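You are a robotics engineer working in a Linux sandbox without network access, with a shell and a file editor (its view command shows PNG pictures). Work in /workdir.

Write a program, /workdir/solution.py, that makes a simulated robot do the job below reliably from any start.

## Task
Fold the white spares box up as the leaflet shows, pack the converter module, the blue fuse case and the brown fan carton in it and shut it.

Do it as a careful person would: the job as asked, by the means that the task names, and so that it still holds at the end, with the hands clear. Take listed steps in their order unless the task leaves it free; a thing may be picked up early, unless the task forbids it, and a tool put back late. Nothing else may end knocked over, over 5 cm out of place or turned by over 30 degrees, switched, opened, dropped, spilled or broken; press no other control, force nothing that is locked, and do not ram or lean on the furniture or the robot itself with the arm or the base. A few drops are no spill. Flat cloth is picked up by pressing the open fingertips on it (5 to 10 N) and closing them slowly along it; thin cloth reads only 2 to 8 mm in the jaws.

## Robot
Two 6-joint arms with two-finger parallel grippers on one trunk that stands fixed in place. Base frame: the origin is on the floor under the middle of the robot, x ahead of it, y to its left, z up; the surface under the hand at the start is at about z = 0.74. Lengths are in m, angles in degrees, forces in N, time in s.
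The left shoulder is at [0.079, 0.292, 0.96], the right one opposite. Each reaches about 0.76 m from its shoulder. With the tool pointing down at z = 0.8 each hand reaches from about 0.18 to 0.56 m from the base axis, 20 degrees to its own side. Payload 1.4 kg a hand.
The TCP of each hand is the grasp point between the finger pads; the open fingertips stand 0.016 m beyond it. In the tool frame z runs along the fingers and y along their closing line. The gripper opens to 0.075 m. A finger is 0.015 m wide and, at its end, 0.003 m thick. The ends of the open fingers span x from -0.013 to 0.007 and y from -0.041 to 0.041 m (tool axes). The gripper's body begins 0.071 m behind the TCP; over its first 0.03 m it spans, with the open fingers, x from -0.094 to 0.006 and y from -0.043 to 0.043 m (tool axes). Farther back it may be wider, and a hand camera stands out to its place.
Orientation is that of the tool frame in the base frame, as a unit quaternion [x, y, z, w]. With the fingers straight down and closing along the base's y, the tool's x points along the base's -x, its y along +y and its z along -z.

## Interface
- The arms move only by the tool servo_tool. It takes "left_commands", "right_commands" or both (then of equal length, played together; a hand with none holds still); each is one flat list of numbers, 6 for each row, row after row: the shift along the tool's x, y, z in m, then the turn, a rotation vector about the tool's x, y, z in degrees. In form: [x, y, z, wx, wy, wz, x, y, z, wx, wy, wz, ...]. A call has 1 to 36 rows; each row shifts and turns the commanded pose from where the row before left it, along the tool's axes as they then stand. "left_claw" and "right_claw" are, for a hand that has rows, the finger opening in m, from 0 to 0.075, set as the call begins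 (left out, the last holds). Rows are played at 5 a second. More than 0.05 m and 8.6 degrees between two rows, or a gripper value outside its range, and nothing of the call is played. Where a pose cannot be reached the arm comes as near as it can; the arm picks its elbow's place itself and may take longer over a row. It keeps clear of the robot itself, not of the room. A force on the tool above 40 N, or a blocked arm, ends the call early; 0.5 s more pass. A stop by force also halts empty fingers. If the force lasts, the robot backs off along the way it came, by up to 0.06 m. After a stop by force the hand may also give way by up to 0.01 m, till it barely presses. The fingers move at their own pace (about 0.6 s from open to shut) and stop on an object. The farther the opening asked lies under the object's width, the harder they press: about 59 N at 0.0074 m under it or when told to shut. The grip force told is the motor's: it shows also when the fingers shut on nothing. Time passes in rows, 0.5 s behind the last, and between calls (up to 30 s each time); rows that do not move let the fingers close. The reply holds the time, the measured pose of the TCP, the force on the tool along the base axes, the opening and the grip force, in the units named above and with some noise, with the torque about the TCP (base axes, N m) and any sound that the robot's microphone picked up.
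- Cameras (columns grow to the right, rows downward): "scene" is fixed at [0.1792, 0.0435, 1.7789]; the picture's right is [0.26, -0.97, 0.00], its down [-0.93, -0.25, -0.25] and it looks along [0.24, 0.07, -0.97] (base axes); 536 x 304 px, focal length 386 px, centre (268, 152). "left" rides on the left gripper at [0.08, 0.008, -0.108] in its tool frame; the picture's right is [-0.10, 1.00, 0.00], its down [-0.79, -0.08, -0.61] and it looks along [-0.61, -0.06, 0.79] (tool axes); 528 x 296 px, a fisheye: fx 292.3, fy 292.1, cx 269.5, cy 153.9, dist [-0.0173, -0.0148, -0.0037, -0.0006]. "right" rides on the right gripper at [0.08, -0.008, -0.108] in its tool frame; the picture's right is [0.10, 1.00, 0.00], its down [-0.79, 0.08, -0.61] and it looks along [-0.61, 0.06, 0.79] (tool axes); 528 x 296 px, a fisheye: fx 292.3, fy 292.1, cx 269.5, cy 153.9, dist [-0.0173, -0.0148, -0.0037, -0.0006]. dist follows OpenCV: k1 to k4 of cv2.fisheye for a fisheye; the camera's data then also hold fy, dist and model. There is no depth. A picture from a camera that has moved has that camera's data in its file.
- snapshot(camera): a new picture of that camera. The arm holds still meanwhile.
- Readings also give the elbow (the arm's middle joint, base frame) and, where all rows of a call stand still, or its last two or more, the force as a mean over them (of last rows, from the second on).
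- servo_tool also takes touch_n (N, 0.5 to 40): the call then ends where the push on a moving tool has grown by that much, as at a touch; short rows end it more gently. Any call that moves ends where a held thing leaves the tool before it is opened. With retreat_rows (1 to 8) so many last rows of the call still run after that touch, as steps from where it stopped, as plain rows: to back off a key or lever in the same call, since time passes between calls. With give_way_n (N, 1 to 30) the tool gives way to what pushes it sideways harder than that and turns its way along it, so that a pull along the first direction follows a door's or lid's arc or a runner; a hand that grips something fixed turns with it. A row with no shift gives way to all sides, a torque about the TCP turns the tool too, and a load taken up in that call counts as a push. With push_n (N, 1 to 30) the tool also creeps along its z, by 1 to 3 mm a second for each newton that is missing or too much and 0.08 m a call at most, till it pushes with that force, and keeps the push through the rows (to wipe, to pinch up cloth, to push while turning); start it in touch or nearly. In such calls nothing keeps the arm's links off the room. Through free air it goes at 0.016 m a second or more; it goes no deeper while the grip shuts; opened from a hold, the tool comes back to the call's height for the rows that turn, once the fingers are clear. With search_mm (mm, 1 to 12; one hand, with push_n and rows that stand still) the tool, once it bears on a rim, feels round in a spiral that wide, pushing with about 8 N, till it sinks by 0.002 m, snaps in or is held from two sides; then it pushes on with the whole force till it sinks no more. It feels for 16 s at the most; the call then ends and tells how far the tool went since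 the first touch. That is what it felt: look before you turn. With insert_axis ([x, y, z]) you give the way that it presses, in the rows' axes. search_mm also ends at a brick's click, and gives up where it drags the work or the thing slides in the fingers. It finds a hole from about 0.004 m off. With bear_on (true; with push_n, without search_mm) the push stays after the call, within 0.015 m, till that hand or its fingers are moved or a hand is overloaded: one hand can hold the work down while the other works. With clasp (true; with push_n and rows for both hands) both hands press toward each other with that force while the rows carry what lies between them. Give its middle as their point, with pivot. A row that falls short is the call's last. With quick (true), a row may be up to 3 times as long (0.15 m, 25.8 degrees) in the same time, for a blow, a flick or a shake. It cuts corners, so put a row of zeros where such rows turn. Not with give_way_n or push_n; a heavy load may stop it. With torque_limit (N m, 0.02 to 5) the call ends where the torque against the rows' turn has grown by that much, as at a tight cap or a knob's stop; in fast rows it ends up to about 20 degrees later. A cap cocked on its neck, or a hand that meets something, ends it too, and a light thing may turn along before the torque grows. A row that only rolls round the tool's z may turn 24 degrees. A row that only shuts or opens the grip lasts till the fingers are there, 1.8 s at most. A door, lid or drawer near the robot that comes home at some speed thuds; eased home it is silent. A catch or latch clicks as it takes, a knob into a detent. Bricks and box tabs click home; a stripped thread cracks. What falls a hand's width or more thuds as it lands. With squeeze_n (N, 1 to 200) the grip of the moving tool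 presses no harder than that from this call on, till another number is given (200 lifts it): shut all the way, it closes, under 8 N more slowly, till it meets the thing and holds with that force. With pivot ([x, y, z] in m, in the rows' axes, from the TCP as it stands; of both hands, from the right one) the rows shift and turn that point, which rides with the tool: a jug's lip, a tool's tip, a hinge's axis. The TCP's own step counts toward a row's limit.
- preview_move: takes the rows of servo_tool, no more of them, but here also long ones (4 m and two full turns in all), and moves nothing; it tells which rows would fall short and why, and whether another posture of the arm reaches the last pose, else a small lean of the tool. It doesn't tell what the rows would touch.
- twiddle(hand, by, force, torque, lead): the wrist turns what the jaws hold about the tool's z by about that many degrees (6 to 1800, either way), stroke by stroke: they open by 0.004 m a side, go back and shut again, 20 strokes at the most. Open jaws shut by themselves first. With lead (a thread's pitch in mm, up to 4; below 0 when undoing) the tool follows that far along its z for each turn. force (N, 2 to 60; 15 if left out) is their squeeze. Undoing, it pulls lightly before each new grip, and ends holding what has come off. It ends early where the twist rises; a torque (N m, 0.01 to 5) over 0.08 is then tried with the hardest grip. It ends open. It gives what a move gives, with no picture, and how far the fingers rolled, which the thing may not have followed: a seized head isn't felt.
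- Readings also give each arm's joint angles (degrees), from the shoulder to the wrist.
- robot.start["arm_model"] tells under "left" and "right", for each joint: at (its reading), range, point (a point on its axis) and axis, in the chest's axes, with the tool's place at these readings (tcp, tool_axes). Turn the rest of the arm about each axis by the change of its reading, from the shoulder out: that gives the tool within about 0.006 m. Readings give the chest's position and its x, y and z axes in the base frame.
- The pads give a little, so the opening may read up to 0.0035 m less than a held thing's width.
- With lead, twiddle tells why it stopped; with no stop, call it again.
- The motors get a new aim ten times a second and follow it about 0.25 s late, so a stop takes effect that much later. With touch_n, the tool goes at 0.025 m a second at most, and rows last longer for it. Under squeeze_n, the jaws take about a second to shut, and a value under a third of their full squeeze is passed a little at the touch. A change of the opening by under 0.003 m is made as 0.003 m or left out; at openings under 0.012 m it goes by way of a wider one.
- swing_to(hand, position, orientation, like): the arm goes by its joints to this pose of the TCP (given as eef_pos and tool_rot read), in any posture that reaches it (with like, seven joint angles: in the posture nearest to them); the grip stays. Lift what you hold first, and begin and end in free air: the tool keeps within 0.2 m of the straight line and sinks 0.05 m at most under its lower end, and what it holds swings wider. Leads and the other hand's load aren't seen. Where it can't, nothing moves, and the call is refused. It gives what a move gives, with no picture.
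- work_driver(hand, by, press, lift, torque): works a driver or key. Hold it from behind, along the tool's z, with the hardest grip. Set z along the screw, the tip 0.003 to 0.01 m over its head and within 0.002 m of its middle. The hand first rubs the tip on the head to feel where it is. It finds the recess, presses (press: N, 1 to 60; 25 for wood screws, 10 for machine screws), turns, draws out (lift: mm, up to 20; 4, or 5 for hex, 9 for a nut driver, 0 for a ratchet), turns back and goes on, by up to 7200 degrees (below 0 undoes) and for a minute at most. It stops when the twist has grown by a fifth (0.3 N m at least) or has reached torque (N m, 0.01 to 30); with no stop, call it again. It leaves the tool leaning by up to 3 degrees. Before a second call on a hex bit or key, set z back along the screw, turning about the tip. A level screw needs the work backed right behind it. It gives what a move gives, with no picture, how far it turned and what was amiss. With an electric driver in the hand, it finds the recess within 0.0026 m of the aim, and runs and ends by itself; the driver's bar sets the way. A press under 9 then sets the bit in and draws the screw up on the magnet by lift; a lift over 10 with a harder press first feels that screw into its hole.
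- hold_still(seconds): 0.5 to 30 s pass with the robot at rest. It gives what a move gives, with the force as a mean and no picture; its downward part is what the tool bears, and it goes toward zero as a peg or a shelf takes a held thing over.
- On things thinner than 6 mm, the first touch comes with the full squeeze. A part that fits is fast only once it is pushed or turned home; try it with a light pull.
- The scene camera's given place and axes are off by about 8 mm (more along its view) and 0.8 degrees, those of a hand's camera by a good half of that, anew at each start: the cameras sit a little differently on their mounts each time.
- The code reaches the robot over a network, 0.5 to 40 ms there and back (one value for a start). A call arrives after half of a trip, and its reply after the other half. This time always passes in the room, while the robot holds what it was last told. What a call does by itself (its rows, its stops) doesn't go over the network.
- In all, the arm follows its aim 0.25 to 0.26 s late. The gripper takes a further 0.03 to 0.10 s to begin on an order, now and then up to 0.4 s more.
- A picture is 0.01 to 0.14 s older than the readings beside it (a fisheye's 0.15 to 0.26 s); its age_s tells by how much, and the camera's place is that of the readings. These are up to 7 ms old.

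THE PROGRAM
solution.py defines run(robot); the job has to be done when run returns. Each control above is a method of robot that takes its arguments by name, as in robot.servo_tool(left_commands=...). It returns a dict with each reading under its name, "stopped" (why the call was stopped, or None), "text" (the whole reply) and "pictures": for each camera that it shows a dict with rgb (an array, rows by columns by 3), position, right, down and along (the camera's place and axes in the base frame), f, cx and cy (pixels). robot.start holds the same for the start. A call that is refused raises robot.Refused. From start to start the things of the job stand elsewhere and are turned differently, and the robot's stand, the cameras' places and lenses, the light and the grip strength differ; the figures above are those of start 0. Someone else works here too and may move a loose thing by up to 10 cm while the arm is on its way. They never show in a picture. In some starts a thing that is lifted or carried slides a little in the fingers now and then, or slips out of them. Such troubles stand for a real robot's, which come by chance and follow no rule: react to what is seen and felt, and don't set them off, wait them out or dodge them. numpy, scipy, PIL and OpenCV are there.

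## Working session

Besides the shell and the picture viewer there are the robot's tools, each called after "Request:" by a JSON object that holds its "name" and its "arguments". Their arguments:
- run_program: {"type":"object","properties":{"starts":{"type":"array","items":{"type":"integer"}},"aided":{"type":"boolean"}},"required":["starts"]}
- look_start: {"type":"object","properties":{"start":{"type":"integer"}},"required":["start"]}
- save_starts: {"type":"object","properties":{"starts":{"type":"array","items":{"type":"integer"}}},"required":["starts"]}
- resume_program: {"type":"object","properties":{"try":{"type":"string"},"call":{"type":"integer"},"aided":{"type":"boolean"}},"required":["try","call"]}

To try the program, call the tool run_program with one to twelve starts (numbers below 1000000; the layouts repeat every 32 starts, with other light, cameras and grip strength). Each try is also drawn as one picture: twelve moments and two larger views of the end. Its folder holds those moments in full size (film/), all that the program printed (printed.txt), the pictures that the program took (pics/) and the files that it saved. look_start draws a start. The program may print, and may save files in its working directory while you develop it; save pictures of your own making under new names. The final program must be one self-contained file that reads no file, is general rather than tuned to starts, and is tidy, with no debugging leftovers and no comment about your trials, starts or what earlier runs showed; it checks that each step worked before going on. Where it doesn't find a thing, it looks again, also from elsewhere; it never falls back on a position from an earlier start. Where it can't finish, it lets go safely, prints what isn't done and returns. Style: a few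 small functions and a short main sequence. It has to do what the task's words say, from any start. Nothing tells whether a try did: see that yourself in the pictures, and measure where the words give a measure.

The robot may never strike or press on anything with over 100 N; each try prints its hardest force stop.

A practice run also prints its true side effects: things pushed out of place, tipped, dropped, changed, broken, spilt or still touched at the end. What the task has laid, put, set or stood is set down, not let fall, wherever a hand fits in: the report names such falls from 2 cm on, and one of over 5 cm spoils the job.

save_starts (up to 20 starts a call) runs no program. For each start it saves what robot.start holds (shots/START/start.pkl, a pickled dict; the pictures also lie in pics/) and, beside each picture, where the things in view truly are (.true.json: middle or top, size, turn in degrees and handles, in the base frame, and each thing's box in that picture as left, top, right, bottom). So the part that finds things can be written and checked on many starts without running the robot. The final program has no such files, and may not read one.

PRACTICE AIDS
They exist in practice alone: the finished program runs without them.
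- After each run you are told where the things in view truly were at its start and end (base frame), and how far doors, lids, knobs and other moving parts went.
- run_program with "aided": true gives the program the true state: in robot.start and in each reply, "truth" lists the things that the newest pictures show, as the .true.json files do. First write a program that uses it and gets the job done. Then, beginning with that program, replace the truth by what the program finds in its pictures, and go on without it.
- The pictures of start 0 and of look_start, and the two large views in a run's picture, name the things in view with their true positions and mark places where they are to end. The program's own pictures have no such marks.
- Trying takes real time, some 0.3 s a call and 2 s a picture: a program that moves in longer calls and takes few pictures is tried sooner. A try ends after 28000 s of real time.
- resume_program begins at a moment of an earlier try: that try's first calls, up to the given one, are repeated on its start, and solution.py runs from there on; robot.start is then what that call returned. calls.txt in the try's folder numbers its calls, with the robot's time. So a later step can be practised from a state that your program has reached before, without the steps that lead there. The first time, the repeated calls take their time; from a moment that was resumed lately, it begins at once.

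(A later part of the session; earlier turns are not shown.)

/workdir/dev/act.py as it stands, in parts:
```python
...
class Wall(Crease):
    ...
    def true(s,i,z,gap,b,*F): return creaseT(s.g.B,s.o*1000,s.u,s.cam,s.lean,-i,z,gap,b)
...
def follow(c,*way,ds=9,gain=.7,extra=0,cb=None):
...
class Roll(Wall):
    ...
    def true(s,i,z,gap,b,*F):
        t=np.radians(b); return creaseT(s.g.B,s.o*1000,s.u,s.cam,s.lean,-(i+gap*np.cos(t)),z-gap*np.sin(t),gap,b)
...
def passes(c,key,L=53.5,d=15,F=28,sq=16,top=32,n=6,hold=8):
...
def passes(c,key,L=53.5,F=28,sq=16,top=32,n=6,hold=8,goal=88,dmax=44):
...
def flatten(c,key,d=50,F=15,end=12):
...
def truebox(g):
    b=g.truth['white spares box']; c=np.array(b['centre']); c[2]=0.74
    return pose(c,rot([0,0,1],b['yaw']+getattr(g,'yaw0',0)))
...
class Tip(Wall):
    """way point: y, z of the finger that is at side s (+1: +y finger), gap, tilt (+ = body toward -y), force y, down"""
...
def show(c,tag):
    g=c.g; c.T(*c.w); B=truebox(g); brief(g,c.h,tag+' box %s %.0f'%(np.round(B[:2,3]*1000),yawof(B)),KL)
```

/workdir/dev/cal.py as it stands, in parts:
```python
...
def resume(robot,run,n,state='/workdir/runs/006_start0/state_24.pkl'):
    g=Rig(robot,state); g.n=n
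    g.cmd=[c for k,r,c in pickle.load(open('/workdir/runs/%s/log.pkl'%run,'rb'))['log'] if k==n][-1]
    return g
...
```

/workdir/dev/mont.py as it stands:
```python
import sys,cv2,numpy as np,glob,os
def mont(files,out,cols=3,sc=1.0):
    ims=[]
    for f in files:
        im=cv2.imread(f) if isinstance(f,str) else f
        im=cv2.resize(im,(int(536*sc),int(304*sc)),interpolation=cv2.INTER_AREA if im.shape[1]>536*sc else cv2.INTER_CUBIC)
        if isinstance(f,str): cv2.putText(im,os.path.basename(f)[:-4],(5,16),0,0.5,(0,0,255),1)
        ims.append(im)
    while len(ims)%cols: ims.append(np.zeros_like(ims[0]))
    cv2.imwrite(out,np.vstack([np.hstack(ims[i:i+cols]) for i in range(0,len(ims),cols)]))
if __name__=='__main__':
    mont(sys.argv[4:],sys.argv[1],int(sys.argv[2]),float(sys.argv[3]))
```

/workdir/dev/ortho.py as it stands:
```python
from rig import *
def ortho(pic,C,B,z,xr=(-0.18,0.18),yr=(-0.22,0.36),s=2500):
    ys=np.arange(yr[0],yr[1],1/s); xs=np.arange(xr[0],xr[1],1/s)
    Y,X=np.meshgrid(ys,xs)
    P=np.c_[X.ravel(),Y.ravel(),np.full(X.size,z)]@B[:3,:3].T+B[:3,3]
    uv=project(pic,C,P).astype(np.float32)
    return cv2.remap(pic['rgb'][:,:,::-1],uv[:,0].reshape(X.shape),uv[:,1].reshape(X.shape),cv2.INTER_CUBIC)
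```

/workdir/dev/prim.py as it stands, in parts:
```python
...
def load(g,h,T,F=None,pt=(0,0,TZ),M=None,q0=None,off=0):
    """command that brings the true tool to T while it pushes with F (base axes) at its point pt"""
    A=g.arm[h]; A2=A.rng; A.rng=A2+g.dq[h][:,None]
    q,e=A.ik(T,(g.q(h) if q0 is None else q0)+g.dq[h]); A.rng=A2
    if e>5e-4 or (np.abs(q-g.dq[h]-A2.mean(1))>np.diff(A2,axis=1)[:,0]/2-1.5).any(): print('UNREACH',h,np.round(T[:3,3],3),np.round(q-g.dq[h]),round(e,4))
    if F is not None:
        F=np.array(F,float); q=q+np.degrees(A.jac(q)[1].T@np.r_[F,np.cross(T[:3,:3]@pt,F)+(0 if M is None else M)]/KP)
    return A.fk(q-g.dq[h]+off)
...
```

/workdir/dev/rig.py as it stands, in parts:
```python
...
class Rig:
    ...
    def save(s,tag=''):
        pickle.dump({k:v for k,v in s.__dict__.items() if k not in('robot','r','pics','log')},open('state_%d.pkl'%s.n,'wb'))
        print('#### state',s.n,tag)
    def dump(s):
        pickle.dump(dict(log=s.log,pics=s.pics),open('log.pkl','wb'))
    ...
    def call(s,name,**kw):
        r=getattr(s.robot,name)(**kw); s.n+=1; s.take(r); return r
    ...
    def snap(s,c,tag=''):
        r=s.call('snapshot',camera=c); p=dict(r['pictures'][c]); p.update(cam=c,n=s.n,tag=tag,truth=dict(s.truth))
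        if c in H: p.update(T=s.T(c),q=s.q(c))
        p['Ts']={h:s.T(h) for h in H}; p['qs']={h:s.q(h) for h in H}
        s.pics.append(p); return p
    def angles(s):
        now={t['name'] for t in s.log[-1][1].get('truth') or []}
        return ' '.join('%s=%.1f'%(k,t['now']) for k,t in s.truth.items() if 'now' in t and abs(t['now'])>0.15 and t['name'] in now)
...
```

```bash
cd /workdir; cat > solution.py <<'EOF'
import sys; sys.path.insert(0,'/workdir/dev')
from act import *
def run(robot):
    g=resume(robot,'075_start0',854)
    try: main(g)
    finally: g.dump()
def main(g):
    g.snap('scene'); g.B=truebox(g)
    R=Tip(g,'right',0,1,-20); L=Tip(g,'left',0,-1,-25)
    R.w=(-68,63,3,14); follow(R,(-56,63,3,14),extra=1); g.call('hold_still',seconds=20); show(R,'bent')
    follow(R,(-80,72,3,14),(-110,90,3,25),(-105,108,3,30)); show(R,'back')
    L.w=(34,77,75,-45); follow(L,(34,75,75,-45),extra=3); show(L,'down')
    follow(R,(-82,93,3,30),(-70,87,3,30),(-61,83,3,30),(-63,72,3,30),(-65,61,3,30),extra=1,cb=lambda w:show(R,'flap')); g.snap('scene'); g.save()
    follow(L,(34,66,75,-45),extra=2,cb=lambda w:show(L,'lid'))
    R.go((-90,70,3,30),(-130,100,3,20)); R.w=(-130,100,3,20); show(R,'away')
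    follow(L,(34,60,75,-45),(34,55,75,-45),extra=2,cb=lambda w:show(L,'lid')); g.call('hold_still',seconds=30); show(L,'held')
    L.go((50,80,75,-45),(80,150,75,-45)); L.w=(80,150,75,-45); show(L,'free'); g.call('hold_still',seconds=30); g.snap('scene'); g.snap('right'); print(g.angles()); g.save()
EOF
```

```text
(no output)
```

Request:
{"name": "resume_program", "arguments": {"try": "075_start0", "call": 854, "aided": true}}

```text
start 0: the program ran to its end; ended at 1975 s after 49 calls; force stops 0; side effects: none; picture: runs/076_start0/film.png
truly, at the start (base frame, m): white spares box middle [0.415, 0.133, 0.741], turned -5.0 degrees; converter module middle [0.571, -0.081, 0.749], turned -130.0 degrees; white spares box inside top [0.415, 0.135, 0.743], turned -5.0 degrees; blue fuse case middle [0.406, -0.308, 0.749], turned -120.0 degrees; brown fan carton middle [0.434, -0.145, 0.749], turned 18.0 degrees; white spares box left side middle [0.287, 0.144, 0.741], turned to 0.0 degrees (shut 90.0, open 0.0); white spares box back wall middle [0.424, 0.241, 0.741], turned to -0.0 degrees (shut 90.0, open 0.0); white spares box left back ear middle [0.297, 0.251, 0.741], turned to 0.0 degrees (shut 90.0, open 0.0); white spares box front wall middle [0.406, 0.025, 0.741], turned to -0.0 degrees (shut 90.0, open 0.0); white spares box left front ear middle [0.278, 0.037, 0.741], turned to -0.0 degrees (shut 90.0, open 0.0); white spares box wall top middle [0.403, -0.005, 0.741], turned to -0.0 degrees (shut 90.0, open 0.0); white spares box right side middle [0.543, 0.122, 0.741], turned to 0.0 degrees (shut 90.0, open 0.0); white spares box lid middle [0.433, 0.344, 0.741], turned to 0.0 degrees (shut 90.0, open 0.0); white spares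 box left lid wing middle [0.317, 0.357, 0.741], turned to 0.0 degrees (shut 90.0, open 0.0); white spares box right back ear middle [0.552, 0.229, 0.741], turned to 0.0 degrees (shut 90.0, open 0.0); white spares box inner wall middle [0.4, -0.034, 0.741], turned to -0.0 degrees (shut 90.0, open 0.0)
truly, at the end (base frame, m): white spares box middle [0.424, 0.078, 0.741], turned -3.0 degrees; converter module middle [0.571, -0.081, 0.749], turned -130.0 degrees; blue fuse case middle [0.406, -0.308, 0.749], turned -120.0 degrees; brown fan carton middle [0.434, -0.145, 0.749], turned 18.0 degrees; white spares box wall top middle [0.42, 0.0, 0.794], turned to 90.7 degrees (shut 90.0, open 0.0); white spares box back wall middle [0.428, 0.161, 0.768], turned to 87.6 degrees (shut 90.0, open 0.0); white spares box front wall middle [0.42, -0.003, 0.768], turned to 89.5 degrees (shut 90.0, open 0.0); white spares box lid flap middle [0.42, 0.008, 0.772], turned to 87.4 degrees (shut 90.0, open 0.0); white spares box inner wall middle [0.42, 0.004, 0.768], turned to 88.5 degrees (shut 90.0, open 0.0); white spares box left back ear middle [0.355, 0.16, 0.768], turned to 89.5 degrees (shut 90.0, open 0.0); white spares box left front ear middle [0.348, 0.003, 0.768], turned to 89.6 degrees (shut 90.0, open 0.0); white spares box lid middle [0.424, 0.085, 0.794], turned to 92.3 degrees (shut 90.0, open 0.0); white spares box left lid wing middle [0.328, 0.087, 0.774], turned to 93.3 degrees (shut 90.0, open 0.0); white spares box left side middle [0.322, 0.083, 0.768], turned to 89.3 degrees (shut 90.0, open 0.0); white spares box right side middle [0.526, 0.073, 0.768], turned to 89.3 degrees (shut 90.0, open 0.0); leaflet middle [0.723, 0.229, 0.873], turned -90.0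 degrees
truly, parts that move: white spares box left side turns from 90 (shut) to 0 (open) degrees: 0 at the start, 0 to 89.3 on the way, 89.3 at the end; white spares box back wall turns from 90 (shut) to 0 (open) degrees: -0 at the start, -0 to 90.5 on the way, 87.6 at the end; white spares box left back ear turns from 90 (shut) to 0 (open) degrees: 0 at the start, 0 to 90 on the way, 89.5 at the end; white spares box front wall turns from 90 (shut) to 0 (open) degrees: -0 at the start, -0 to 89.5 on the way, 89.5 at the end; white spares box left front ear turns from 90 (shut) to 0 (open) degrees: -0 at the start, -0 to 89.6 on the way, 89.6 at the end; white spares box wall top turns from 90 (shut) to 0 (open) degrees: -0 at the start, -0 to 90.9 on the way, 90.7 at the end; white spares box right side turns from 90 (shut) to 0 (open) degrees: 0 at the start, 0 to 89.3 on the way, 89.3 at the end; white spares box lid turns from 90 (shut) to 0 (open) degrees: 0 at the start, 0 to 92.3 on the way, 92.3 at the end
859 bent box [427.  72.] -2 [  4 -60  62] F [-1 -3 -1] g0 bw 90 lid 60 fl 108 wL 94 wR 98 t 0
868 back box [427.  72.] -2 [   5 -106  110] F [2 1 0] g0 bw 90 lid 60 fl 57 wL 94 wR 98 t 0
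872 down box [426.  70.] -2 [ 4 38 76] F [-1  1  2] g75 bw 90 lid 65 fl 57 wL 94 wR 98 t 0
876 flap box [426.  70.] -2 [  7 -83  93] F [ 1 -1  0] g0 bw 90 lid 66 fl 76 wL 94 wR 98 t 0
879 flap box [426.  70.] -2 [  8 -70  88] F [ 0 -2  0] g0 bw 89 lid 68 fl 96 wL 94 wR 98 t 0
881 flap box [427.  70.] -2 [  7 -61  84] F [-1 -4  0] g0 bw 88 lid 70 fl 108 wL 94 wR 98 t 0
884 flap box [427.  72.] -2 [  7 -61  76] F [ 0 -3  1] g0 bw 86 lid 74 fl 108 wL 94 wR 98 t 0
887 flap box [427.  78.] -3 [  7 -70  64] F [ 0 -2  1] g0 bw 86 lid 77 fl 97 wL 94 wR 98 t 0
#### state 888 
891 lid box [429.  77.] -3 [ 4 32 66] F [-4  2  6] g75 bw 86 lid 80 fl 95 wL 94 wR 98 t 0
892 away box [429.  76.] -3 [   3 -129   97] F [-1  0 -1] g0 bw 86 lid 80 fl 93 wL 94 wR 98 t 0
895 lid box [430.  72.] -3 [ 4 34 64] F [0 1 4] g75 bw 87 lid 82 fl 93 wL 94 wR 98 t 0
898 lid box [429.  73.] -3 [ 3 34 55] F [ 1 -1  3] g75 bw 88 lid 91 fl 88 wL 93 wR 97 t 0
899 held box [428.  73.] -3 [ 3 35 54] F [1 0 3] g75 bw 88 lid 92 fl 88 wL 93 wR 97 t 0
900 free box [424.  78.] -3 [ -3  83 129] F [ 0  0 -1] g75 bw 88 lid 92 fl 87 wL 93 wR 97 t 0
sL=89.3 bw=87.6 ebL=89.5 fw=89.5 efL=89.6 wt=90.7 sR=89.3 lid=92.3 wL=93.3 iw=88.5 fl=87.4
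#### state 903
```

```bash
cd /workdir
ls runs/076_start0/pics; python3 dev/mont.py v/m.png 2 1.5 $(ls runs/076_start0/pics/*.png | tail -4)
```

```text
943_scene.json
943_scene.png
944_scene.json
944_scene.png
977_scene.json
977_scene.png
991_scene.json
991_scene.png
992_right.json
992_right.png
```

View /workdir/v/m.png

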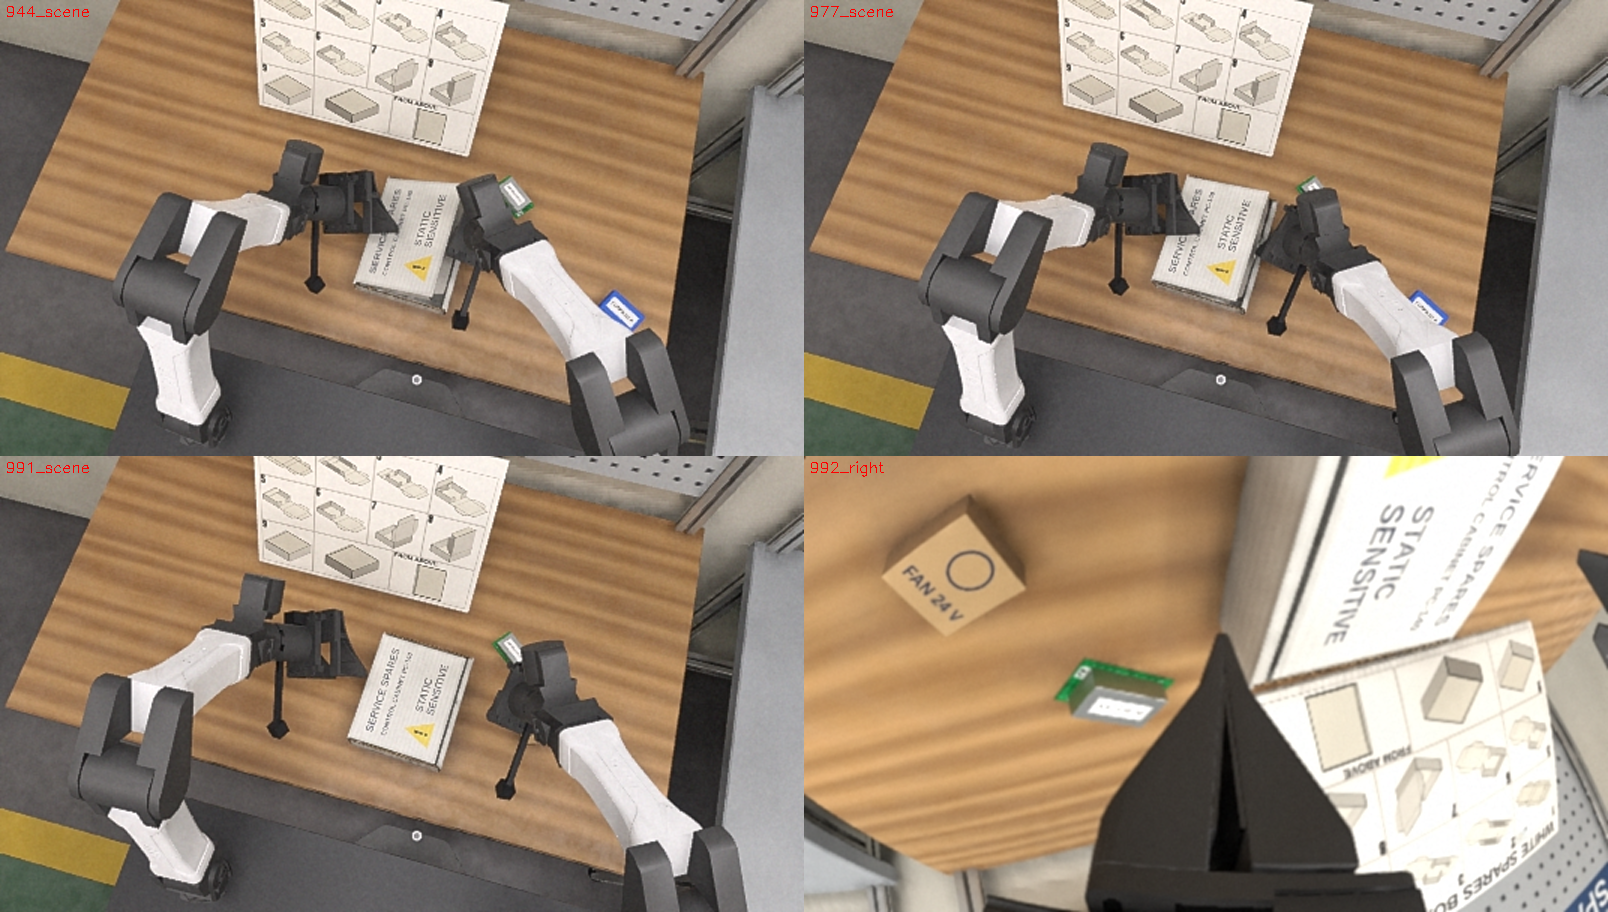

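```bash
cd /workdir; python3 - <<'EOF'
import pickle,glob,cv2,numpy as np
out=[]
for f in sorted(glob.glob('runs/0[3-7]*/log.pkl')):
    try: L=pickle.load(open(f,'rb'))
    except Exception as e: continue
    for p in L['pics']:
        if p['cam']!='scene': out.append((f[5:8],p))
print(len(out),[(a,p['n'],p['cam'][0]) for a,p in out])
sel=out[::max(1,len(out)//12)][:12]
ims=[]
for a,p in sel:
    im=p['rgb'][:,:,::-1].copy(); cv2.putText(im,'%s/%d %s'%(a,p['n'],p['cam']),(4,14),0,.5,(0,0,255),1); ims.append(im)
while len(ims)%3: ims.append(ims[0]*0)
cv2.imwrite('v/m.png',np.vstack([np.hstack(ims[i:i+3]) for i in range(0,len(ims),3)]))
EOF
```

```text
61 [('034', 348, 'l'), ('035', 428, 'r'), ('036', 430, 'r'), ('036', 437, 'r'), ('036', 444, 'r'), ('037', 447, 'r'), ('037', 459, 'r'), ('038', 261, 'l'), ('038', 276, 'l'), ('039', 376, 'l'), ('039', 452, 'r'), ('039', 469, 'r'), ('039', 481, 'r'), ('040', 468, 'r'), ('040', 481, 'r'), ('040', 483, 'r'), ('041', 462, 'r'), ('041', 475, 'r'), ('041', 477, 'r'), ('042', 386, 'r'), ('043', 481, 'r'), ('043', 483, 'r'), ('044', 502, 'r'), ('045', 389, 'l'), ('045', 411, 'r'), ('045', 471, 'r'), ('045', 474, 'r'), ('046', 479, 'r'), ('046', 491, 'r'), ('048', 494, 'r'), ('050', 494, 'l'), ('050', 495, 'r'), ('051', 389, 'l'), ('052', 434, 'r'), ('052', 474, 'r'), ('052', 477, 'r'), ('053', 435, 'r'), ('053', 475, 'r'), ('053', 478, 'r'), ('060', 412, 'r'), ('060', 470, 'r'), ('061', 495, 'r'), ('061', 508, 'r'), ('062', 518, 'r'), ('063', 525, 'r'), ('064', 536, 'r'), ('064', 545, 'r'), ('067', 538, 'r'), ('068', 552, 'r'), ('068', 560, 'r'), ('069', 572, 'l'), ('069', 580, 'l'), ('070', 588, 'l'), ('071', 655, 'l'), ('071', 679, 'l'), ('071', 738, 'l'), ('072', 766, 'l'), ('073', 812, 'l'), ('074', 835, 'r'), ('075', 869, 'r'),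 ('076', 903, 'r')]
```

View /workdir/v/m.png

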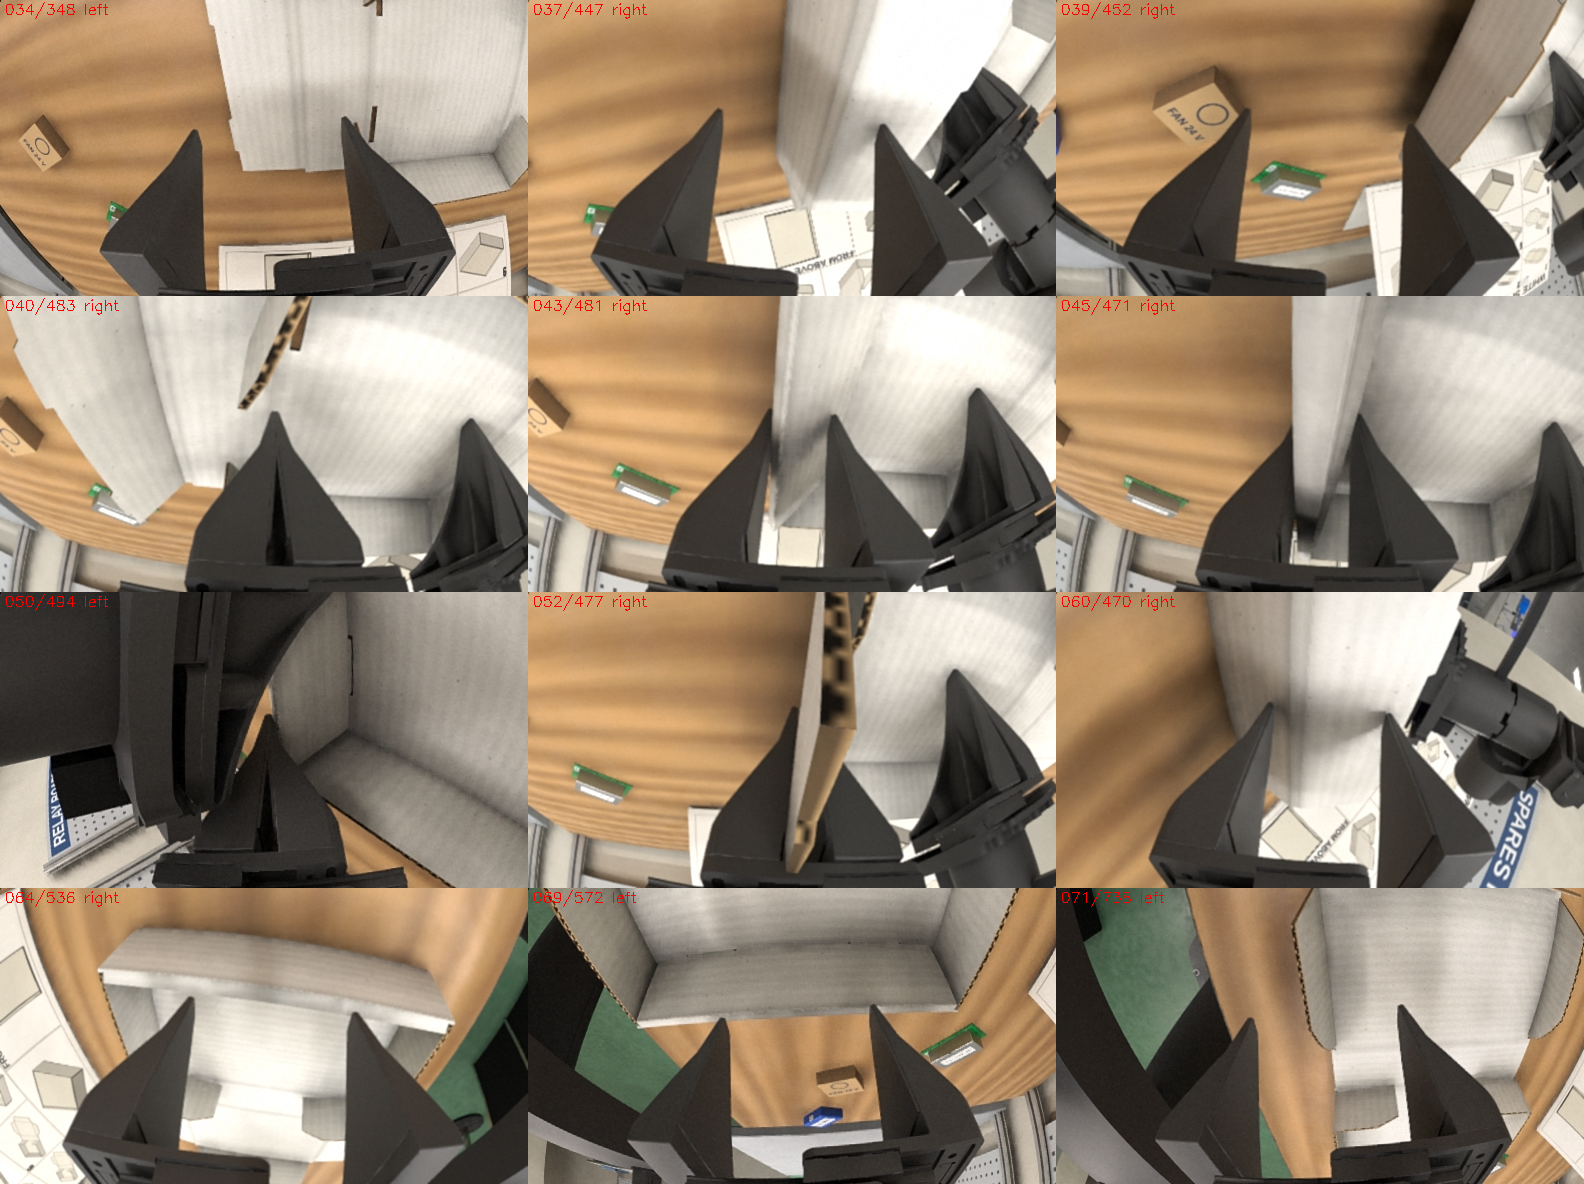

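```bash
cd /workdir; for r in 042 051 060 061 063 067 069; do echo "== $r"; sed -n '4p;7,$p' runs/${r}_start0/solution.py; done; for r in 060 061 063 067 069; do echo "== $r"; cut -c1-150 runs/${r}_start0/printed.txt | head -24; done
```

```text
== 042
    g=resume(robot,'038_start0',279)
def main(g):
    g.snap('scene'); g.B=truebox(g); h='right'
    regrip(g,'left',(-101.5,0,0),(-1,0,0),boxpose(.39,.27,0),(0,1,0)); g.snap('scene'); g.B=truebox(g)
    four_ears(g); g.save()
    regrip(g,'left',(-101.5,0,0),(-1,0,0),boxpose(.40,.16,0),(0,1,0)); g.snap('scene'); g.B=truebox(g)
    hold(g,'left',(-10,35),lean(-90,15),(-1,0,0),25); g.snap('scene'); g.B=truebox(g); print(ang(g,K)); g.save()
    c=Roll(g,h,(-10,-81.5,0),(0,-1,0),(-1,0,0),-20); cb=lambda w:brief(g,h,np.round(w[:2]),K)
    travel(g,h,c.true(-125,70,75,-15),claw=75); g.snap(h); c.go((-125,6,75,-15)); c.off=settle(g,h,c.true(-125,6,75,-15),1); c.go((-125,0,75,-15,0,3)); cb((0,0))
    c.go((-112,0,75,-15,0,3)); cb((0,0)); c.go((-112,0,75,-15,4,3)); cb((0,0))
    for a in(5,10,20,30,40):
        r=np.radians(a); c.go((*polar(111.8,a,1.5),75,-15,7*np.cos(r)+2*np.sin(r),7*np.sin(r)-2*np.cos(r))); cb((a,0))
    g.save()
== 051
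    g=resume(robot,'042_start0',383)
def main(g):
    g.snap('scene'); g.B=truebox(g); h='right'
    unhold(g,'left'); g.B=truebox(g)
    c=crease(g,[(-10,-134.5,0)],(0,-1,0),[(-12,3,70,0),(-8,3,50,35),(-8,3,3,35)],['left'],(-20,))
    travel(g,c.h,c.true(-12,70,75,0),claw=75); g.snap(c.h)
    for i in range(6):
        r=ratchet(c,'wt iw',58.8,tops=(35,),hold=.5,b0=-4,sq=12); print(ang(g,K))
        if r: break
    g.save()
== 060
    g=resume(robot,'051_start0',400)
def main(g):
    g.snap('scene'); g.B=truebox(g); h='right'; print(g.B[:3,3],yawof(g.B),ang(g,K))
    hold(g,'left',(-10,35),lean(-90,15),(-1,0,0),22); g.snap('scene'); g.B=truebox(g); print(g.B[:3,3],g.F('left')); g.save()
    c=Roll(g,h,(-10,-81.5,0),(0,-1,0),(-1,0,0),-20); cb=lambda w:brief(g,h,np.round(w[:4]),K)
    travel(g,h,c.true(-128,70,75,-58),claw=75); g.snap(h); c.go((-128,12,75,-58)); c.off=settle(g,h,c.true(-128,12,75,-58),2); c.w=(-128,12,75,-58)
    follow(c,(-120,4,75,-58),(-102,3,75,-58),cb=cb,ds=5)
    follow(c,(-96,12,75,-58),*[(*polar(92,a,2),75,-58) for a in(20,35,50)],cb=cb); g.call('hold_still',seconds=10)
    follow(c,(*polar(92,15,2),75,-58),(-125,20,75,-58),cb=cb,ds=25); g.save()
    c.go((-125,22,3,-52),claw=0,still=2); c.w=(-125,22,3,-52)
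    follow(c,(-105,24,3,-52),*[(*PR(a,14,10,34),3,-52) for a in(20,40,60,75)],cb=cb,ds=10,extra=1); g.save()
    follow(c,AG(PR(84,16,11,34),35,-55),*[AB(PR(*p),z) for p,z in[((88,25,14,34),38),((88,40,14,34),36),((86,52,14,32),34)]],cb=cb,extra=1,ds=10); g.snap(h); g.save()
    g.call('hold_still',seconds=10)
    follow(c,*[AB(PR(*p),z) for p,z in[((82,30,10,32),36),((80,55,12,32),33),((82,70,14,30),30),((84,85,14,27),27),((85,90,20,27),25)]],cb=cb,extra=1,ds=10); g.save()
== 061
    g=resume(robot,'060_start0',488)
def main(g):
    g.snap('scene'); g.B=truebox(g); h='right'
    c=Roll(g,h,(-10,-81.5,0),(0,-1,0),(-1,0,0),-20); cb=lambda w:brief(g,h,np.round(w[:4]),K)
    c.w=AB(PR(85,90,20,27),25); c.off=g.arm[h].ik(g.cmd[h],g.q(h))[0]-(g.arm[h].ik(c.true(*c.w),g.q(h))[0]-g.dq[h]); print(c.off)
    follow(c,AB((25,52),25,-12),AB((22,48),22,-14),cb=cb,extra=1); g.call('hold_still',seconds=20); cb(c.w); g.snap(h); g.save()
    follow(c,AB((22,42),22,-12),AB((22,36),20,-10),AB((20,30),18,-6),AB((16,25),16,-4),AB((12,22),16,-3),AB((9,21),17,-3),cb=cb,extra=1); g.snap(h); g.save()
== 063
    g=resume(robot,'061_start0',508)
def main(g):
    g.snap('scene'); g.B=truebox(g); h='right'
    c=Roll(g,h,(-10,-81.5,0),(0,-1,0),(-1,0,0),-20); cb=lambda w:brief(g,h,np.round(w[:4]),K)
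    c.go((-3,12,34,-10),claw=34); cb((0,)); c.w=(-3,12,34,-10); follow(c,(-3,8,34,0),extra=1,cb=cb)
    for w in(28,22,17,13,9,5):
        c.go((-3,8,w,0),claw=w,still=2); cb((w,g.r['right_grasp_force'])); print(g.r['text'][-150:] if 'lick' in g.r['text'] else '',end='')
    g.save()
    for w in(11,14,18):
        c.go((-3,8,w,0),claw=w,still=2); cb((w,g.r['right_grasp_force'])); print(g.r['text'][-150:] if 'lick' in g.r['text'] else '',end='')
    c.go((-10,12,40,0),claw=40,still=2); cb((0,)); c.go((-10,85,40,0)); cb((0,)); g.snap(h); g.save()
== 067
    g=resume(robot,'063_start0',519)
def main(g):
    g.snap('scene'); g.B=truebox(g); h='right'
    def cb(tag):
        t=g.truth; f,w,i=[t[k]['now'] for k in('fw','wt','iw')]; p=PR(f,w,i,54.9,0)
        print(g.n,tag,f,w,i,'tab y %.2f z %.2f'%(p[0]-81.5,p[1]),'gap %.1f F %.0f'%(g.r['right_finger_gap']*1000,g.r['right_grasp_force']),np.round(g.F(h)),g.r['text'][-200:] if 'lick' in g.r['text'] else '')
    X=true(g,h)
    for w in(8,8.7,7.4):
        g.go(right=g.cmd[h],right_claw=.013,still=2); g.go(right=g.cmd[h],right_claw=w/1000,still=4); cb(w)
    g.call('hold_still',seconds=10); cb('held')
    for sq in(6,10,15):
        g.go(right=g.cmd[h],right_claw=.013,squeeze_n=200,still=2); g.go(right=g.cmd[h],right_claw=0,squeeze_n=sq,still=4); cb(('sq',sq))
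    g.save()
    for F in(10,18,26):
        g.go(right=load(g,h,X,[0,0,-F]),still=3); cb(F)
    g.call('hold_still',seconds=20); cb('held'); g.snap(h)
    g.go(right=load(g,h,X),right_claw=.03,squeeze_n=200,still=3); cb('open'); g.save()
== 069
    g=resume(robot,'068_start0',565)
def main(g):
    h='left'; g.snap('scene'); g.B=truebox(g); g.pt={h:(0,0,TZ)}
    T=lambda z:bt(g,(0,-75,z),lean(-90,22),(0,1,0)); print(margin(g.arm[h],[T(58)])[:3])
    travel(g,h,T(90),z=.86,claw=75); g.go(**{h:load(g,h,T(66))}); off=settle(g,h,T(66),2); g.snap(h)
    for F in(3,8,14,20,26):
        r=g.go(**{h:load(g,h,T(58),[0,0,-F],off=off)},step=.005,still=2); tab(g,F,h); brief(g,h,'','')
    print(r['text'])
    g.call('hold_still',seconds=30); tab(g,'held',h); g.save()
    g.go(**{h:[load(g,h,T(58)),load(g,h,T(100))]}); tab(g,'up',h); g.snap(h); g.call('hold_still',seconds=30); tab(g,'wait',h); park(g,h); g.snap('scene'); g.save()
== 060
[0.4   0.176 0.74 ] -0.3910913970570249 fw -0 wt 4 iw 7 sL 85 sR 84 efL 85 efR 84
hold margin [55.871  0.07   0.123]
[0.4   0.176 0.74 ] [-0.2 -0.4 21.3]
#### state 409 
417 [-120.    4.   75.  -58.] [  -5 -203    4] F [ 0 -1  2] g75 fw -0 wt 4 iw 7 sL 85 sR 84 efL 85 efR 84 t 0
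421 [-102.    3.   75.  -58.] [  -5 -186    3] F [-1 -1  1] g75 fw 1 wt 6 iw 8 sL 85 sR 84 efL 85 efR 84 t 0
422 [-96.  12.  75. -58.] [  -4 -182    7] F [ 0  0 -1] g75 fw 2 wt 7 iw 9 sL 85 sR 84 efL 85 efR 84 t 0
425 [-87.  31.  75. -58.] [  -4 -172   29] F [-1 -3  1] g75 fw 10 wt 11 iw 13 sL 85 sR 84 efL 85 efR 84 t 0
428 [-77.  53.  75. -58.] [  -3 -160   54] F [ 0  0 -2] g75 fw 24 wt 13 iw 15 sL 85 sR 84 efL 85 efR 84 t 0
431 [-61.  71.  75. -58.] [  -4 -144   73] F [ 0 -3 -2] g75 fw 38 wt 13 iw 15 sL 85 sR 84 efL 85 efR 84 t 0
434 [-89.  23.  75. -58.] [  -4 -165   31] F [1 0 1] g75 fw 19 wt 7 iw 9 sL 85 sR 84 efL 85 efR 84 t 0
436 [-125.   20.   75.  -58.] [  -4 -206   22] F [ 1  0 -1] g75 fw 19 wt 7 iw 9 sL 85 sR 84 efL 85 efR 84 t 0
#### state 436 
440 [-105.   24.    3.  -52.] [  -4 -189   25] F [0 0 0] g0 fw 19 wt 7 iw 9 sL 85 sR 84 efL 85 efR 84 t 0
444 [-81.  46.   3. -52.] [  -4 -165   45] F [ 0 -1  1] g0 fw 26 wt 8 iw 10 sL 85 sR 84 efL 85 efR 84 t 0
448 [-61.  71.   3. -52.] [  -5 -145   70] F [ 0  0 -2] g0 fw 41 wt 10 iw 12 sL 85 sR 84 efL 85 efR 84 t 0
452 [-34.  88.   3. -52.] [  -4 -115   92] F [ 1 -2  0] g0 fw 61 wt 11 iw 13 sL 85 sR 84 efL 85 efR 84 t 0
456 [-10.  93.   3. -52.] [ -3 -92  96] F [ 0 -2 -2] g0 fw 74 wt 11 iw 13 sL 84 sR 83 efL 87 efR 87 t 0
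#### state 456 
460 [-14.  65.  35. -55.] [ -4 -97  66] F [ 1 -1  1] g35 fw 83 wt 11 iw 13 sL 84 sR 83 efL 88 efR 88 t 0
464 [ -3.  38.  56. -66.] [ -5 -86  40] F [-1 -2  1] g56 fw 90 wt 11 iw 13 sL 84 sR 83 efL 91 efR 91 t 0
467 [ -3.  36.  56. -56.] [ -4 -83  42] F [-1 -2  1] g56 fw 91 wt 18 iw 20 sL 84 sR 83 efL 92 efR 92 t 0
469 [ -3.  34.  52. -53.] [ -3 -82  42] F [-2 -1  5] g52 fw 91 wt 21 iw 22 sL 84 sR 83 efL 92 efR 92 t 0
#### state 470 
== 061
[ 0.2627  2.5934  1.017   4.9091  3.7538 -0.8449]
491 [-12.  25.  46. -36.] [ -1 -90  29] F [0 1 6] g46 fw 88 wt 64 iw 24 sL 84 sR 84 efL 95 efR 94 t 0
493 [-14.  22.  44. -36.] [ -2 -94  26] F [0 2 5] g46 fw 83 wt 74 iw 24 sL 86 sR 86 efL 89 efR 89 t 0
494 [-14.  22.  44. -36.] [ -2 -94  25] F [0 3 6] g46 fw 82 wt 78 iw 23 sL 87 sR 87 efL 89 efR 89 t 0
#### state 495 
497 [-12.  22.  39. -30.] [ -3 -93  27] F [-1  1  8] g40 fw 81 wt 86 iw 23 sL 90 sR 90 efL 89 efR 89 t 0
499 [-10.  20.  36. -27.] [ -4 -90  29] F [-3 -2 12] g36 fw 81 wt 86 iw 26 sL 90 sR 90 efL 89 efR 89 t 0
STOP stopped in row 1 (right hand): the held thing left the tool; the commanded pose is now the []
501 [ -6.  18.  29. -25.] [ -2 -81  12] F [0 0 0] g29 fw 89 wt 96 iw 53 sL 90 sR 90 efL 90 efR 89 t 0
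503 [ -4.  16.  22. -24.] [ -5 -83   9] F [0 4 8] g23 fw 89 wt 97 iw 62 sL 90 sR 90 efL 90 efR 89 t 0
505 [ -3.  16.  16. -22.] [ -5 -81  12] F [-3 -1  8] g21 fw 89 wt 97 iw 63 sL 90 sR 90 efL 90 efR 89 t 0
507 [ -3.  17.  13. -18.] [ -6 -77  14] F [-1 -1  6] g20 fw 89 wt 96 iw 65 sL 90 sR 90 efL 90 efR 89 t 0
#### state 508 
== 063
510 [0] [ -6 -82   9] F [-2 -3  0] g35 fw 88 wt 93 iw 55 sL 90 sR 90 efL 90 efR -0 t 0
513 [-3.  8. 34.  0.] [ -9 -83  11] F [-1 -2  1] g35 fw 88 wt 94 iw 56 sL 90 sR 90 efL 90 efR -0 t 0
514 [28.  1.] [ -9 -83  11] F [2 2 2] g27 fw 90 wt 96 iw 61 sL 90 sR 90 efL 90 efR -0 t 0
515 [22.  9.] [ -9 -82  11] F [1 1 3] g23 fw 89 wt 90 iw 72 sL 89 sR 89 efL 90 efR -0 t 0
516 [17. 18.] [ -9 -81  12] F [ 0 -1  3] g19 fw 90 wt 81 iw 85 sL 89 sR 89 efL 90 efR -0 t 0
517 [13. 22.] [ -8 -81  12] F [ 0 -1  3] g16 fw 90 wt 74 iw 96 sL 88 sR 88 efL 90 efR -0 t 0
STOP stopped in row 3 (right hand): the held thing left the tool; the commanded pose is now the []
518 [ 9. 16.] [ -8 -80  12] F [2 2 3] g12 fw 90 wt 70 iw 105 sL 88 sR 88 efL 90 efR -0 t 0
519 [ 5. 35.] [ -8 -80  12] F [2 3 2] g9 fw 90 wt 69 iw 111 sL 88 sR 88 efL 90 efR -0 t 0
#### state 519 
520 [11.  8.] [ -8 -81  12] F [-2 -4  1] g11 fw 90 wt 70 iw 107 sL 88 sR 88 efL 90 efR -0 t 0
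521 [14.  0.] [ -8 -81  11] F [-1 -2  0] g14 fw 90 wt 70 iw 107 sL 88 sR 88 efL 90 efR -0 t 0
522 [18.  0.] [ -7 -82  10] F [-2 -4  0] g18 fw 90 wt 70 iw 106 sL 88 sR 88 efL 90 efR -0 t 0
523 [0] [ -6 -88  15] F [-2 -3  0] g40 fw 90 wt 70 iw 106 sL 88 sR 88 efL 90 efR -0 t 0
524 [0] [ -7 -89  80] F [-1 -2 -1] g40 fw 90 wt 70 iw 106 sL 88 sR 88 efL 90 efR -0 t 0
#### state 525 
== 067
522 8 89.9 69.4 109.2 tab y -73.79 z 2.02 gap 9.6 F 15 [0. 0. 1.] 
STOP stopped in row 4 (right hand): the held thing left the tool; the commanded pose is now the []
524 8.7 89.9 70.8 109.4 tab y -75.27 z 1.85 gap 8.3 F 59 [1. 1. 1.] 
526 7.4 89.9 69.5 109.1 tab y -73.79 z 2.01 gap 9.6 F 17 [-1. -1. -0.] 
527 held 89.9 70.8 109.2 tab y -75.08 z 1.85 gap 9.0 F 13 [-0. -1.  0.] 
529 ('sq', 6) 89.7 69.9 107.0 tab y -72.15 z 2.07 gap 11.2 F 6 [-0. -0. -0.] 
531 ('sq', 10) 89.9 69.5 109.0 tab y -73.69 z 2.01 gap 9.6 F 20 [-0. -0.  0.] 
533 ('sq', 15) 89.9 70.8 109.4 tab y -75.27 z 1.85 gap 9.0 F 27 [0. 0. 0.] 
#### state 533 
534 10 89.9 71.0 109.1 tab y -75.17 z 1.83 gap 8.6 F 28 [-0. -1.  9.] 
535 18 89.9 71.6 108.5 tab y -75.14 z 1.76 gap 8.6 F 28 [-1. -1. 16.] 
536 26 89.9 72.5 107.7 tab y -75.21 z 1.66 gap 9.0 F 28 [ 1.  1. 23.] 
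537 held 89.7 78.7 101.7 tab y -75.21 z 0.97 gap 9.0 F 29 [ 1.  1. 23.] 
STOP stopped in row 2 (right hand): the force on the tool passed its limit at 40 N (the reading []
539 open 89.6 78.6 100.5 tab y -73.97 z 1.00 gap 23.7 F 0 [-1. -4.  2.] 
#### state 539 
== 069
(np.float64(53.38981821768688), np.float64(0.11790043820258211), np.float64(0.19130532947102064))
573 3 89.6 80.8 98.4 tab y -74.02 z 0.74 gap 74.9 F 0 [ 0. -0.  1.] []
573  [ -2 -72  52] F [1 0 1] g75  t 0
574 8 89.6 80.8 98.4 tab y -74.02 z 0.74 gap 74.9 F 0 [1. 0. 6.] []
574  [ -3 -72  51] F [1 0 6] g75  t 0
575 14 89.6 80.8 98.4 tab y -74.02 z 0.74 gap 74.9 F 0 [ 1.  0. 11.] []
575  [ -3 -71  50] F [ 1  0 11] g75  t 0
576 20 89.6 85.8 93.4 tab y -73.94 z 0.16 gap 74.9 F 0 [ 2.  0. 17.] []
576  [ -5 -71  47] F [ 2  0 17] g75  t 0
577 26 90.0 90.7 89.6 tab y -74.99 z -0.48 gap 74.9 F 0 [ 3. -0. 22.] []
577  [ -8 -69  45] F [ 3  0 22] g75  t 0
clock: 1116.2
left_eef_pos: [0.3917, 0.0835, 0.8023]
left_tool_rot: [0.711, 0.678, -0.133, 0.129]
left_force: [2.7, -0.4, 21.5]
left_mean force: [3.12, -0.45, 21.65]
left_ft_torque: [-0.25, 0.86, 0.03]
left_finger_gap: 0.0749
left_grasp_force: 0.0
left_joint angles: [30.7, 32.2, 0.0, 104.5, 32.7, 71.3, -60.3]
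left_elbow: [0.198, 0.2179, 1.1829]
right_eef_pos: [0.3069, -0.3513, 0.9566]
right_tool_rot: [0.021, 0.999, -0.026, 0.023]
right_force: [1.5, 0.0, -0.3]
```

```bash
cd /workdir; cat dev/maps.py | head -20; python3 - <<'EOF'
import json,glob,numpy as np
for s in range(32):
    T={}
    for f in glob.glob('shots/%d/pics/*.true.json'%s)+glob.glob('shots/%d/*.true.json'%s):
        d=json.load(open(f)); d=d if isinstance(d,list) else d.get('things',d)
        for t in d: T[t['name']]=t
    o='%2d'%s
    for k in('white spares box','converter module','blue fuse case','brown fan carton','leaflet'):
        t=T.get(k); o+=' | %s'%('%3d %4d %4d'%(t['centre'][0]*1000,t['centre'][1]*1000,t['yaw']) if t else '   -   ')
    print(o, T['leaflet'].get('size') if s==0 and 'leaflet' in T else '', [k for k in T if 'white' not in k and k not in('converter module','blue fuse case','brown fan carton','leaflet')])
EOF
```

```text
import sys; sys.path.insert(0,'/workdir/dev')
from ortho import *
import json
S=340; tiles=[]
for i in range(32):
    s=pickle.load(open('shots/%d/start.pkl'%i,'rb')); p=s['pictures']['scene']
    im=ortho(p,campose(p),np.eye(4),0.74,(0.0,0.9),(-0.5,0.8),S)[::-1,::-1].copy()
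    px=lambda x,y:(int((0.8-y)*S),int((0.9-x)*S))
    for x in np.arange(.1,.9,.1): cv2.line(im,px(x,-.5),px(x,-.47),(0,255,255),1)
    cv2.line(im,px(.167,-.44),px(.167,.44),(0,0,255),1); cv2.line(im,px(.1,0),px(.8,0),(255,255,0),1)
    P=np.array([(-155,-139),(-100,-139),(-100,-196),(100,-196),(100,-139),(155,-139),(155,264),(90,334),(-90,334),(-155,264)])/1000+[.375,0]
    cv2.polylines(im,[np.array([px(*q) for q in P])],True,(0,255,0),1)
    cv2.putText(im,str(i),(5,18),0,.6,(0,0,255),2); tiles.append(im)
for k in range(2):
    cv2.imwrite('v/map%d.png'%k,np.vstack([np.hstack(tiles[k*16+r*4:k*16+r*4+4]) for r in range(4)]))
 0 | 415  133   -5 | 571  -81 -130 | 406 -308 -120 | 434 -145   18 |    -     []
 1 | 376  102   -3 | 631  -24  103 | 373 -229  -26 | 340 -150   95 |    -     []
 2 | 517  124   22 | 518 -207    5 | 355 -137  119 | 346 -303   85 |    -     []
 3 | 389  181  -23 | 558  -89   11 | 377 -158  146 | 456  -59  110 |    -     []
 4 | 435  233    3 | 533  -67  -45 | 565 -201  130 | 324 -141  116 |    -     []
 5 | 439  263    0 | 616  -34 -111 | 356  -69   36 | 473  -16   55 |    -     []
 6 | 381  340  -29 | 519  -32  -93 | 361 -171 -147 | 375  -19  -35 | 684  256 -101  []
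 7 | 515  206   31 | 410  -32 -176 | 692  -27   38 | 510  -74  -35 |    -     []
 8 | 437   88   14 | 521 -351 -158 | 661 -241   99 | 525 -223 -111 |    -     []
 9 | 366  229   13 | 618  -66   46 | 422  -51   16 | 454 -134  173 |    -     []
10 | 458  269   -3 | 350  -24   77 | 577   20 -158 | 517  -99 -151 |    -     []
11 | 426  112   12 | 384 -221 -143 | 565 -152  -83 | 543 -279    8 |    -     []
12 | 485   75   34 | 716 -178  136 | 394 -167  108 | 512 -214  122 |    -     []
13 | 468  198    5 | 300  -60  -21 | 307 -206  -13 | 577  -58   18 |    -     []
14 | 433  116    8 | 656 -142  -72 | 480 -245  169 | 442 -141   34 |    -     []
15 | 519   44   32 | 417 -175  -13 | 531 -253  166 | 624 -187   84 |    -     []
16 | 409  278   30 | 586  -69   53 | 336  -19   99 | 483  -85 -156 |    -     []
17 | 431  192  -19 | 503  -62   29 | 360 -153    3 | 514 -261   -4 |    -     []
18 | 455  140  -30 | 678   30  -93 | 359 -141 -110 | 497 -165   82 |    -     []
19 | 456  110   34 | 592 -187  111 | 407 -252  -34 | 402 -150 -141 |    -     []
20 | 401  126   11 | 404 -147   41 | 270 -117 -165 | 331 -285   92 |    -     []
21 | 424  104    5 | 541 -260   87 | 477 -165 -150 | 421 -256   54 |    -     []
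22 | 504  164 -172 | 584 -330   -4 | 383 -219   83 | 595 -240   97 |    -     []
23 | 319  136   11 | 554 -202  172 | 376 -251   65 | 294 -191 -105 |    -     []
24 | 503  115  -21 | 590 -166   95 | 405 -268   91 | 494 -149  -38 |    -     []
25 | 439  118   20 | 328 -174  -17 | 521 -123   72 | 515 -277 -137 |    -     []
26 | 504  171   45 | 642  -80   29 | 471 -202   39 | 428  -52 -120 |    -     []
27 | 342   69    2 | 466 -216  -91 | 348 -250  -97 | 544 -142 -153 |    -     []
28 | 388  283   -4 | 345  -77  110 | 237  -15 -107 | 449  -60   58 |    -     []
29 | 451  137    9 | 517 -164   -9 | 370 -132   54 | 365 -274  164 |    -     []
30 | 404   52    0 | 248 -262  104 | 411 -253 -144 | 503 -306 -115 |    -     []
31 | 478  194   30 | 492 -246  -61 | 343 -145   80 | 555  -76 -117 |    -     []
```

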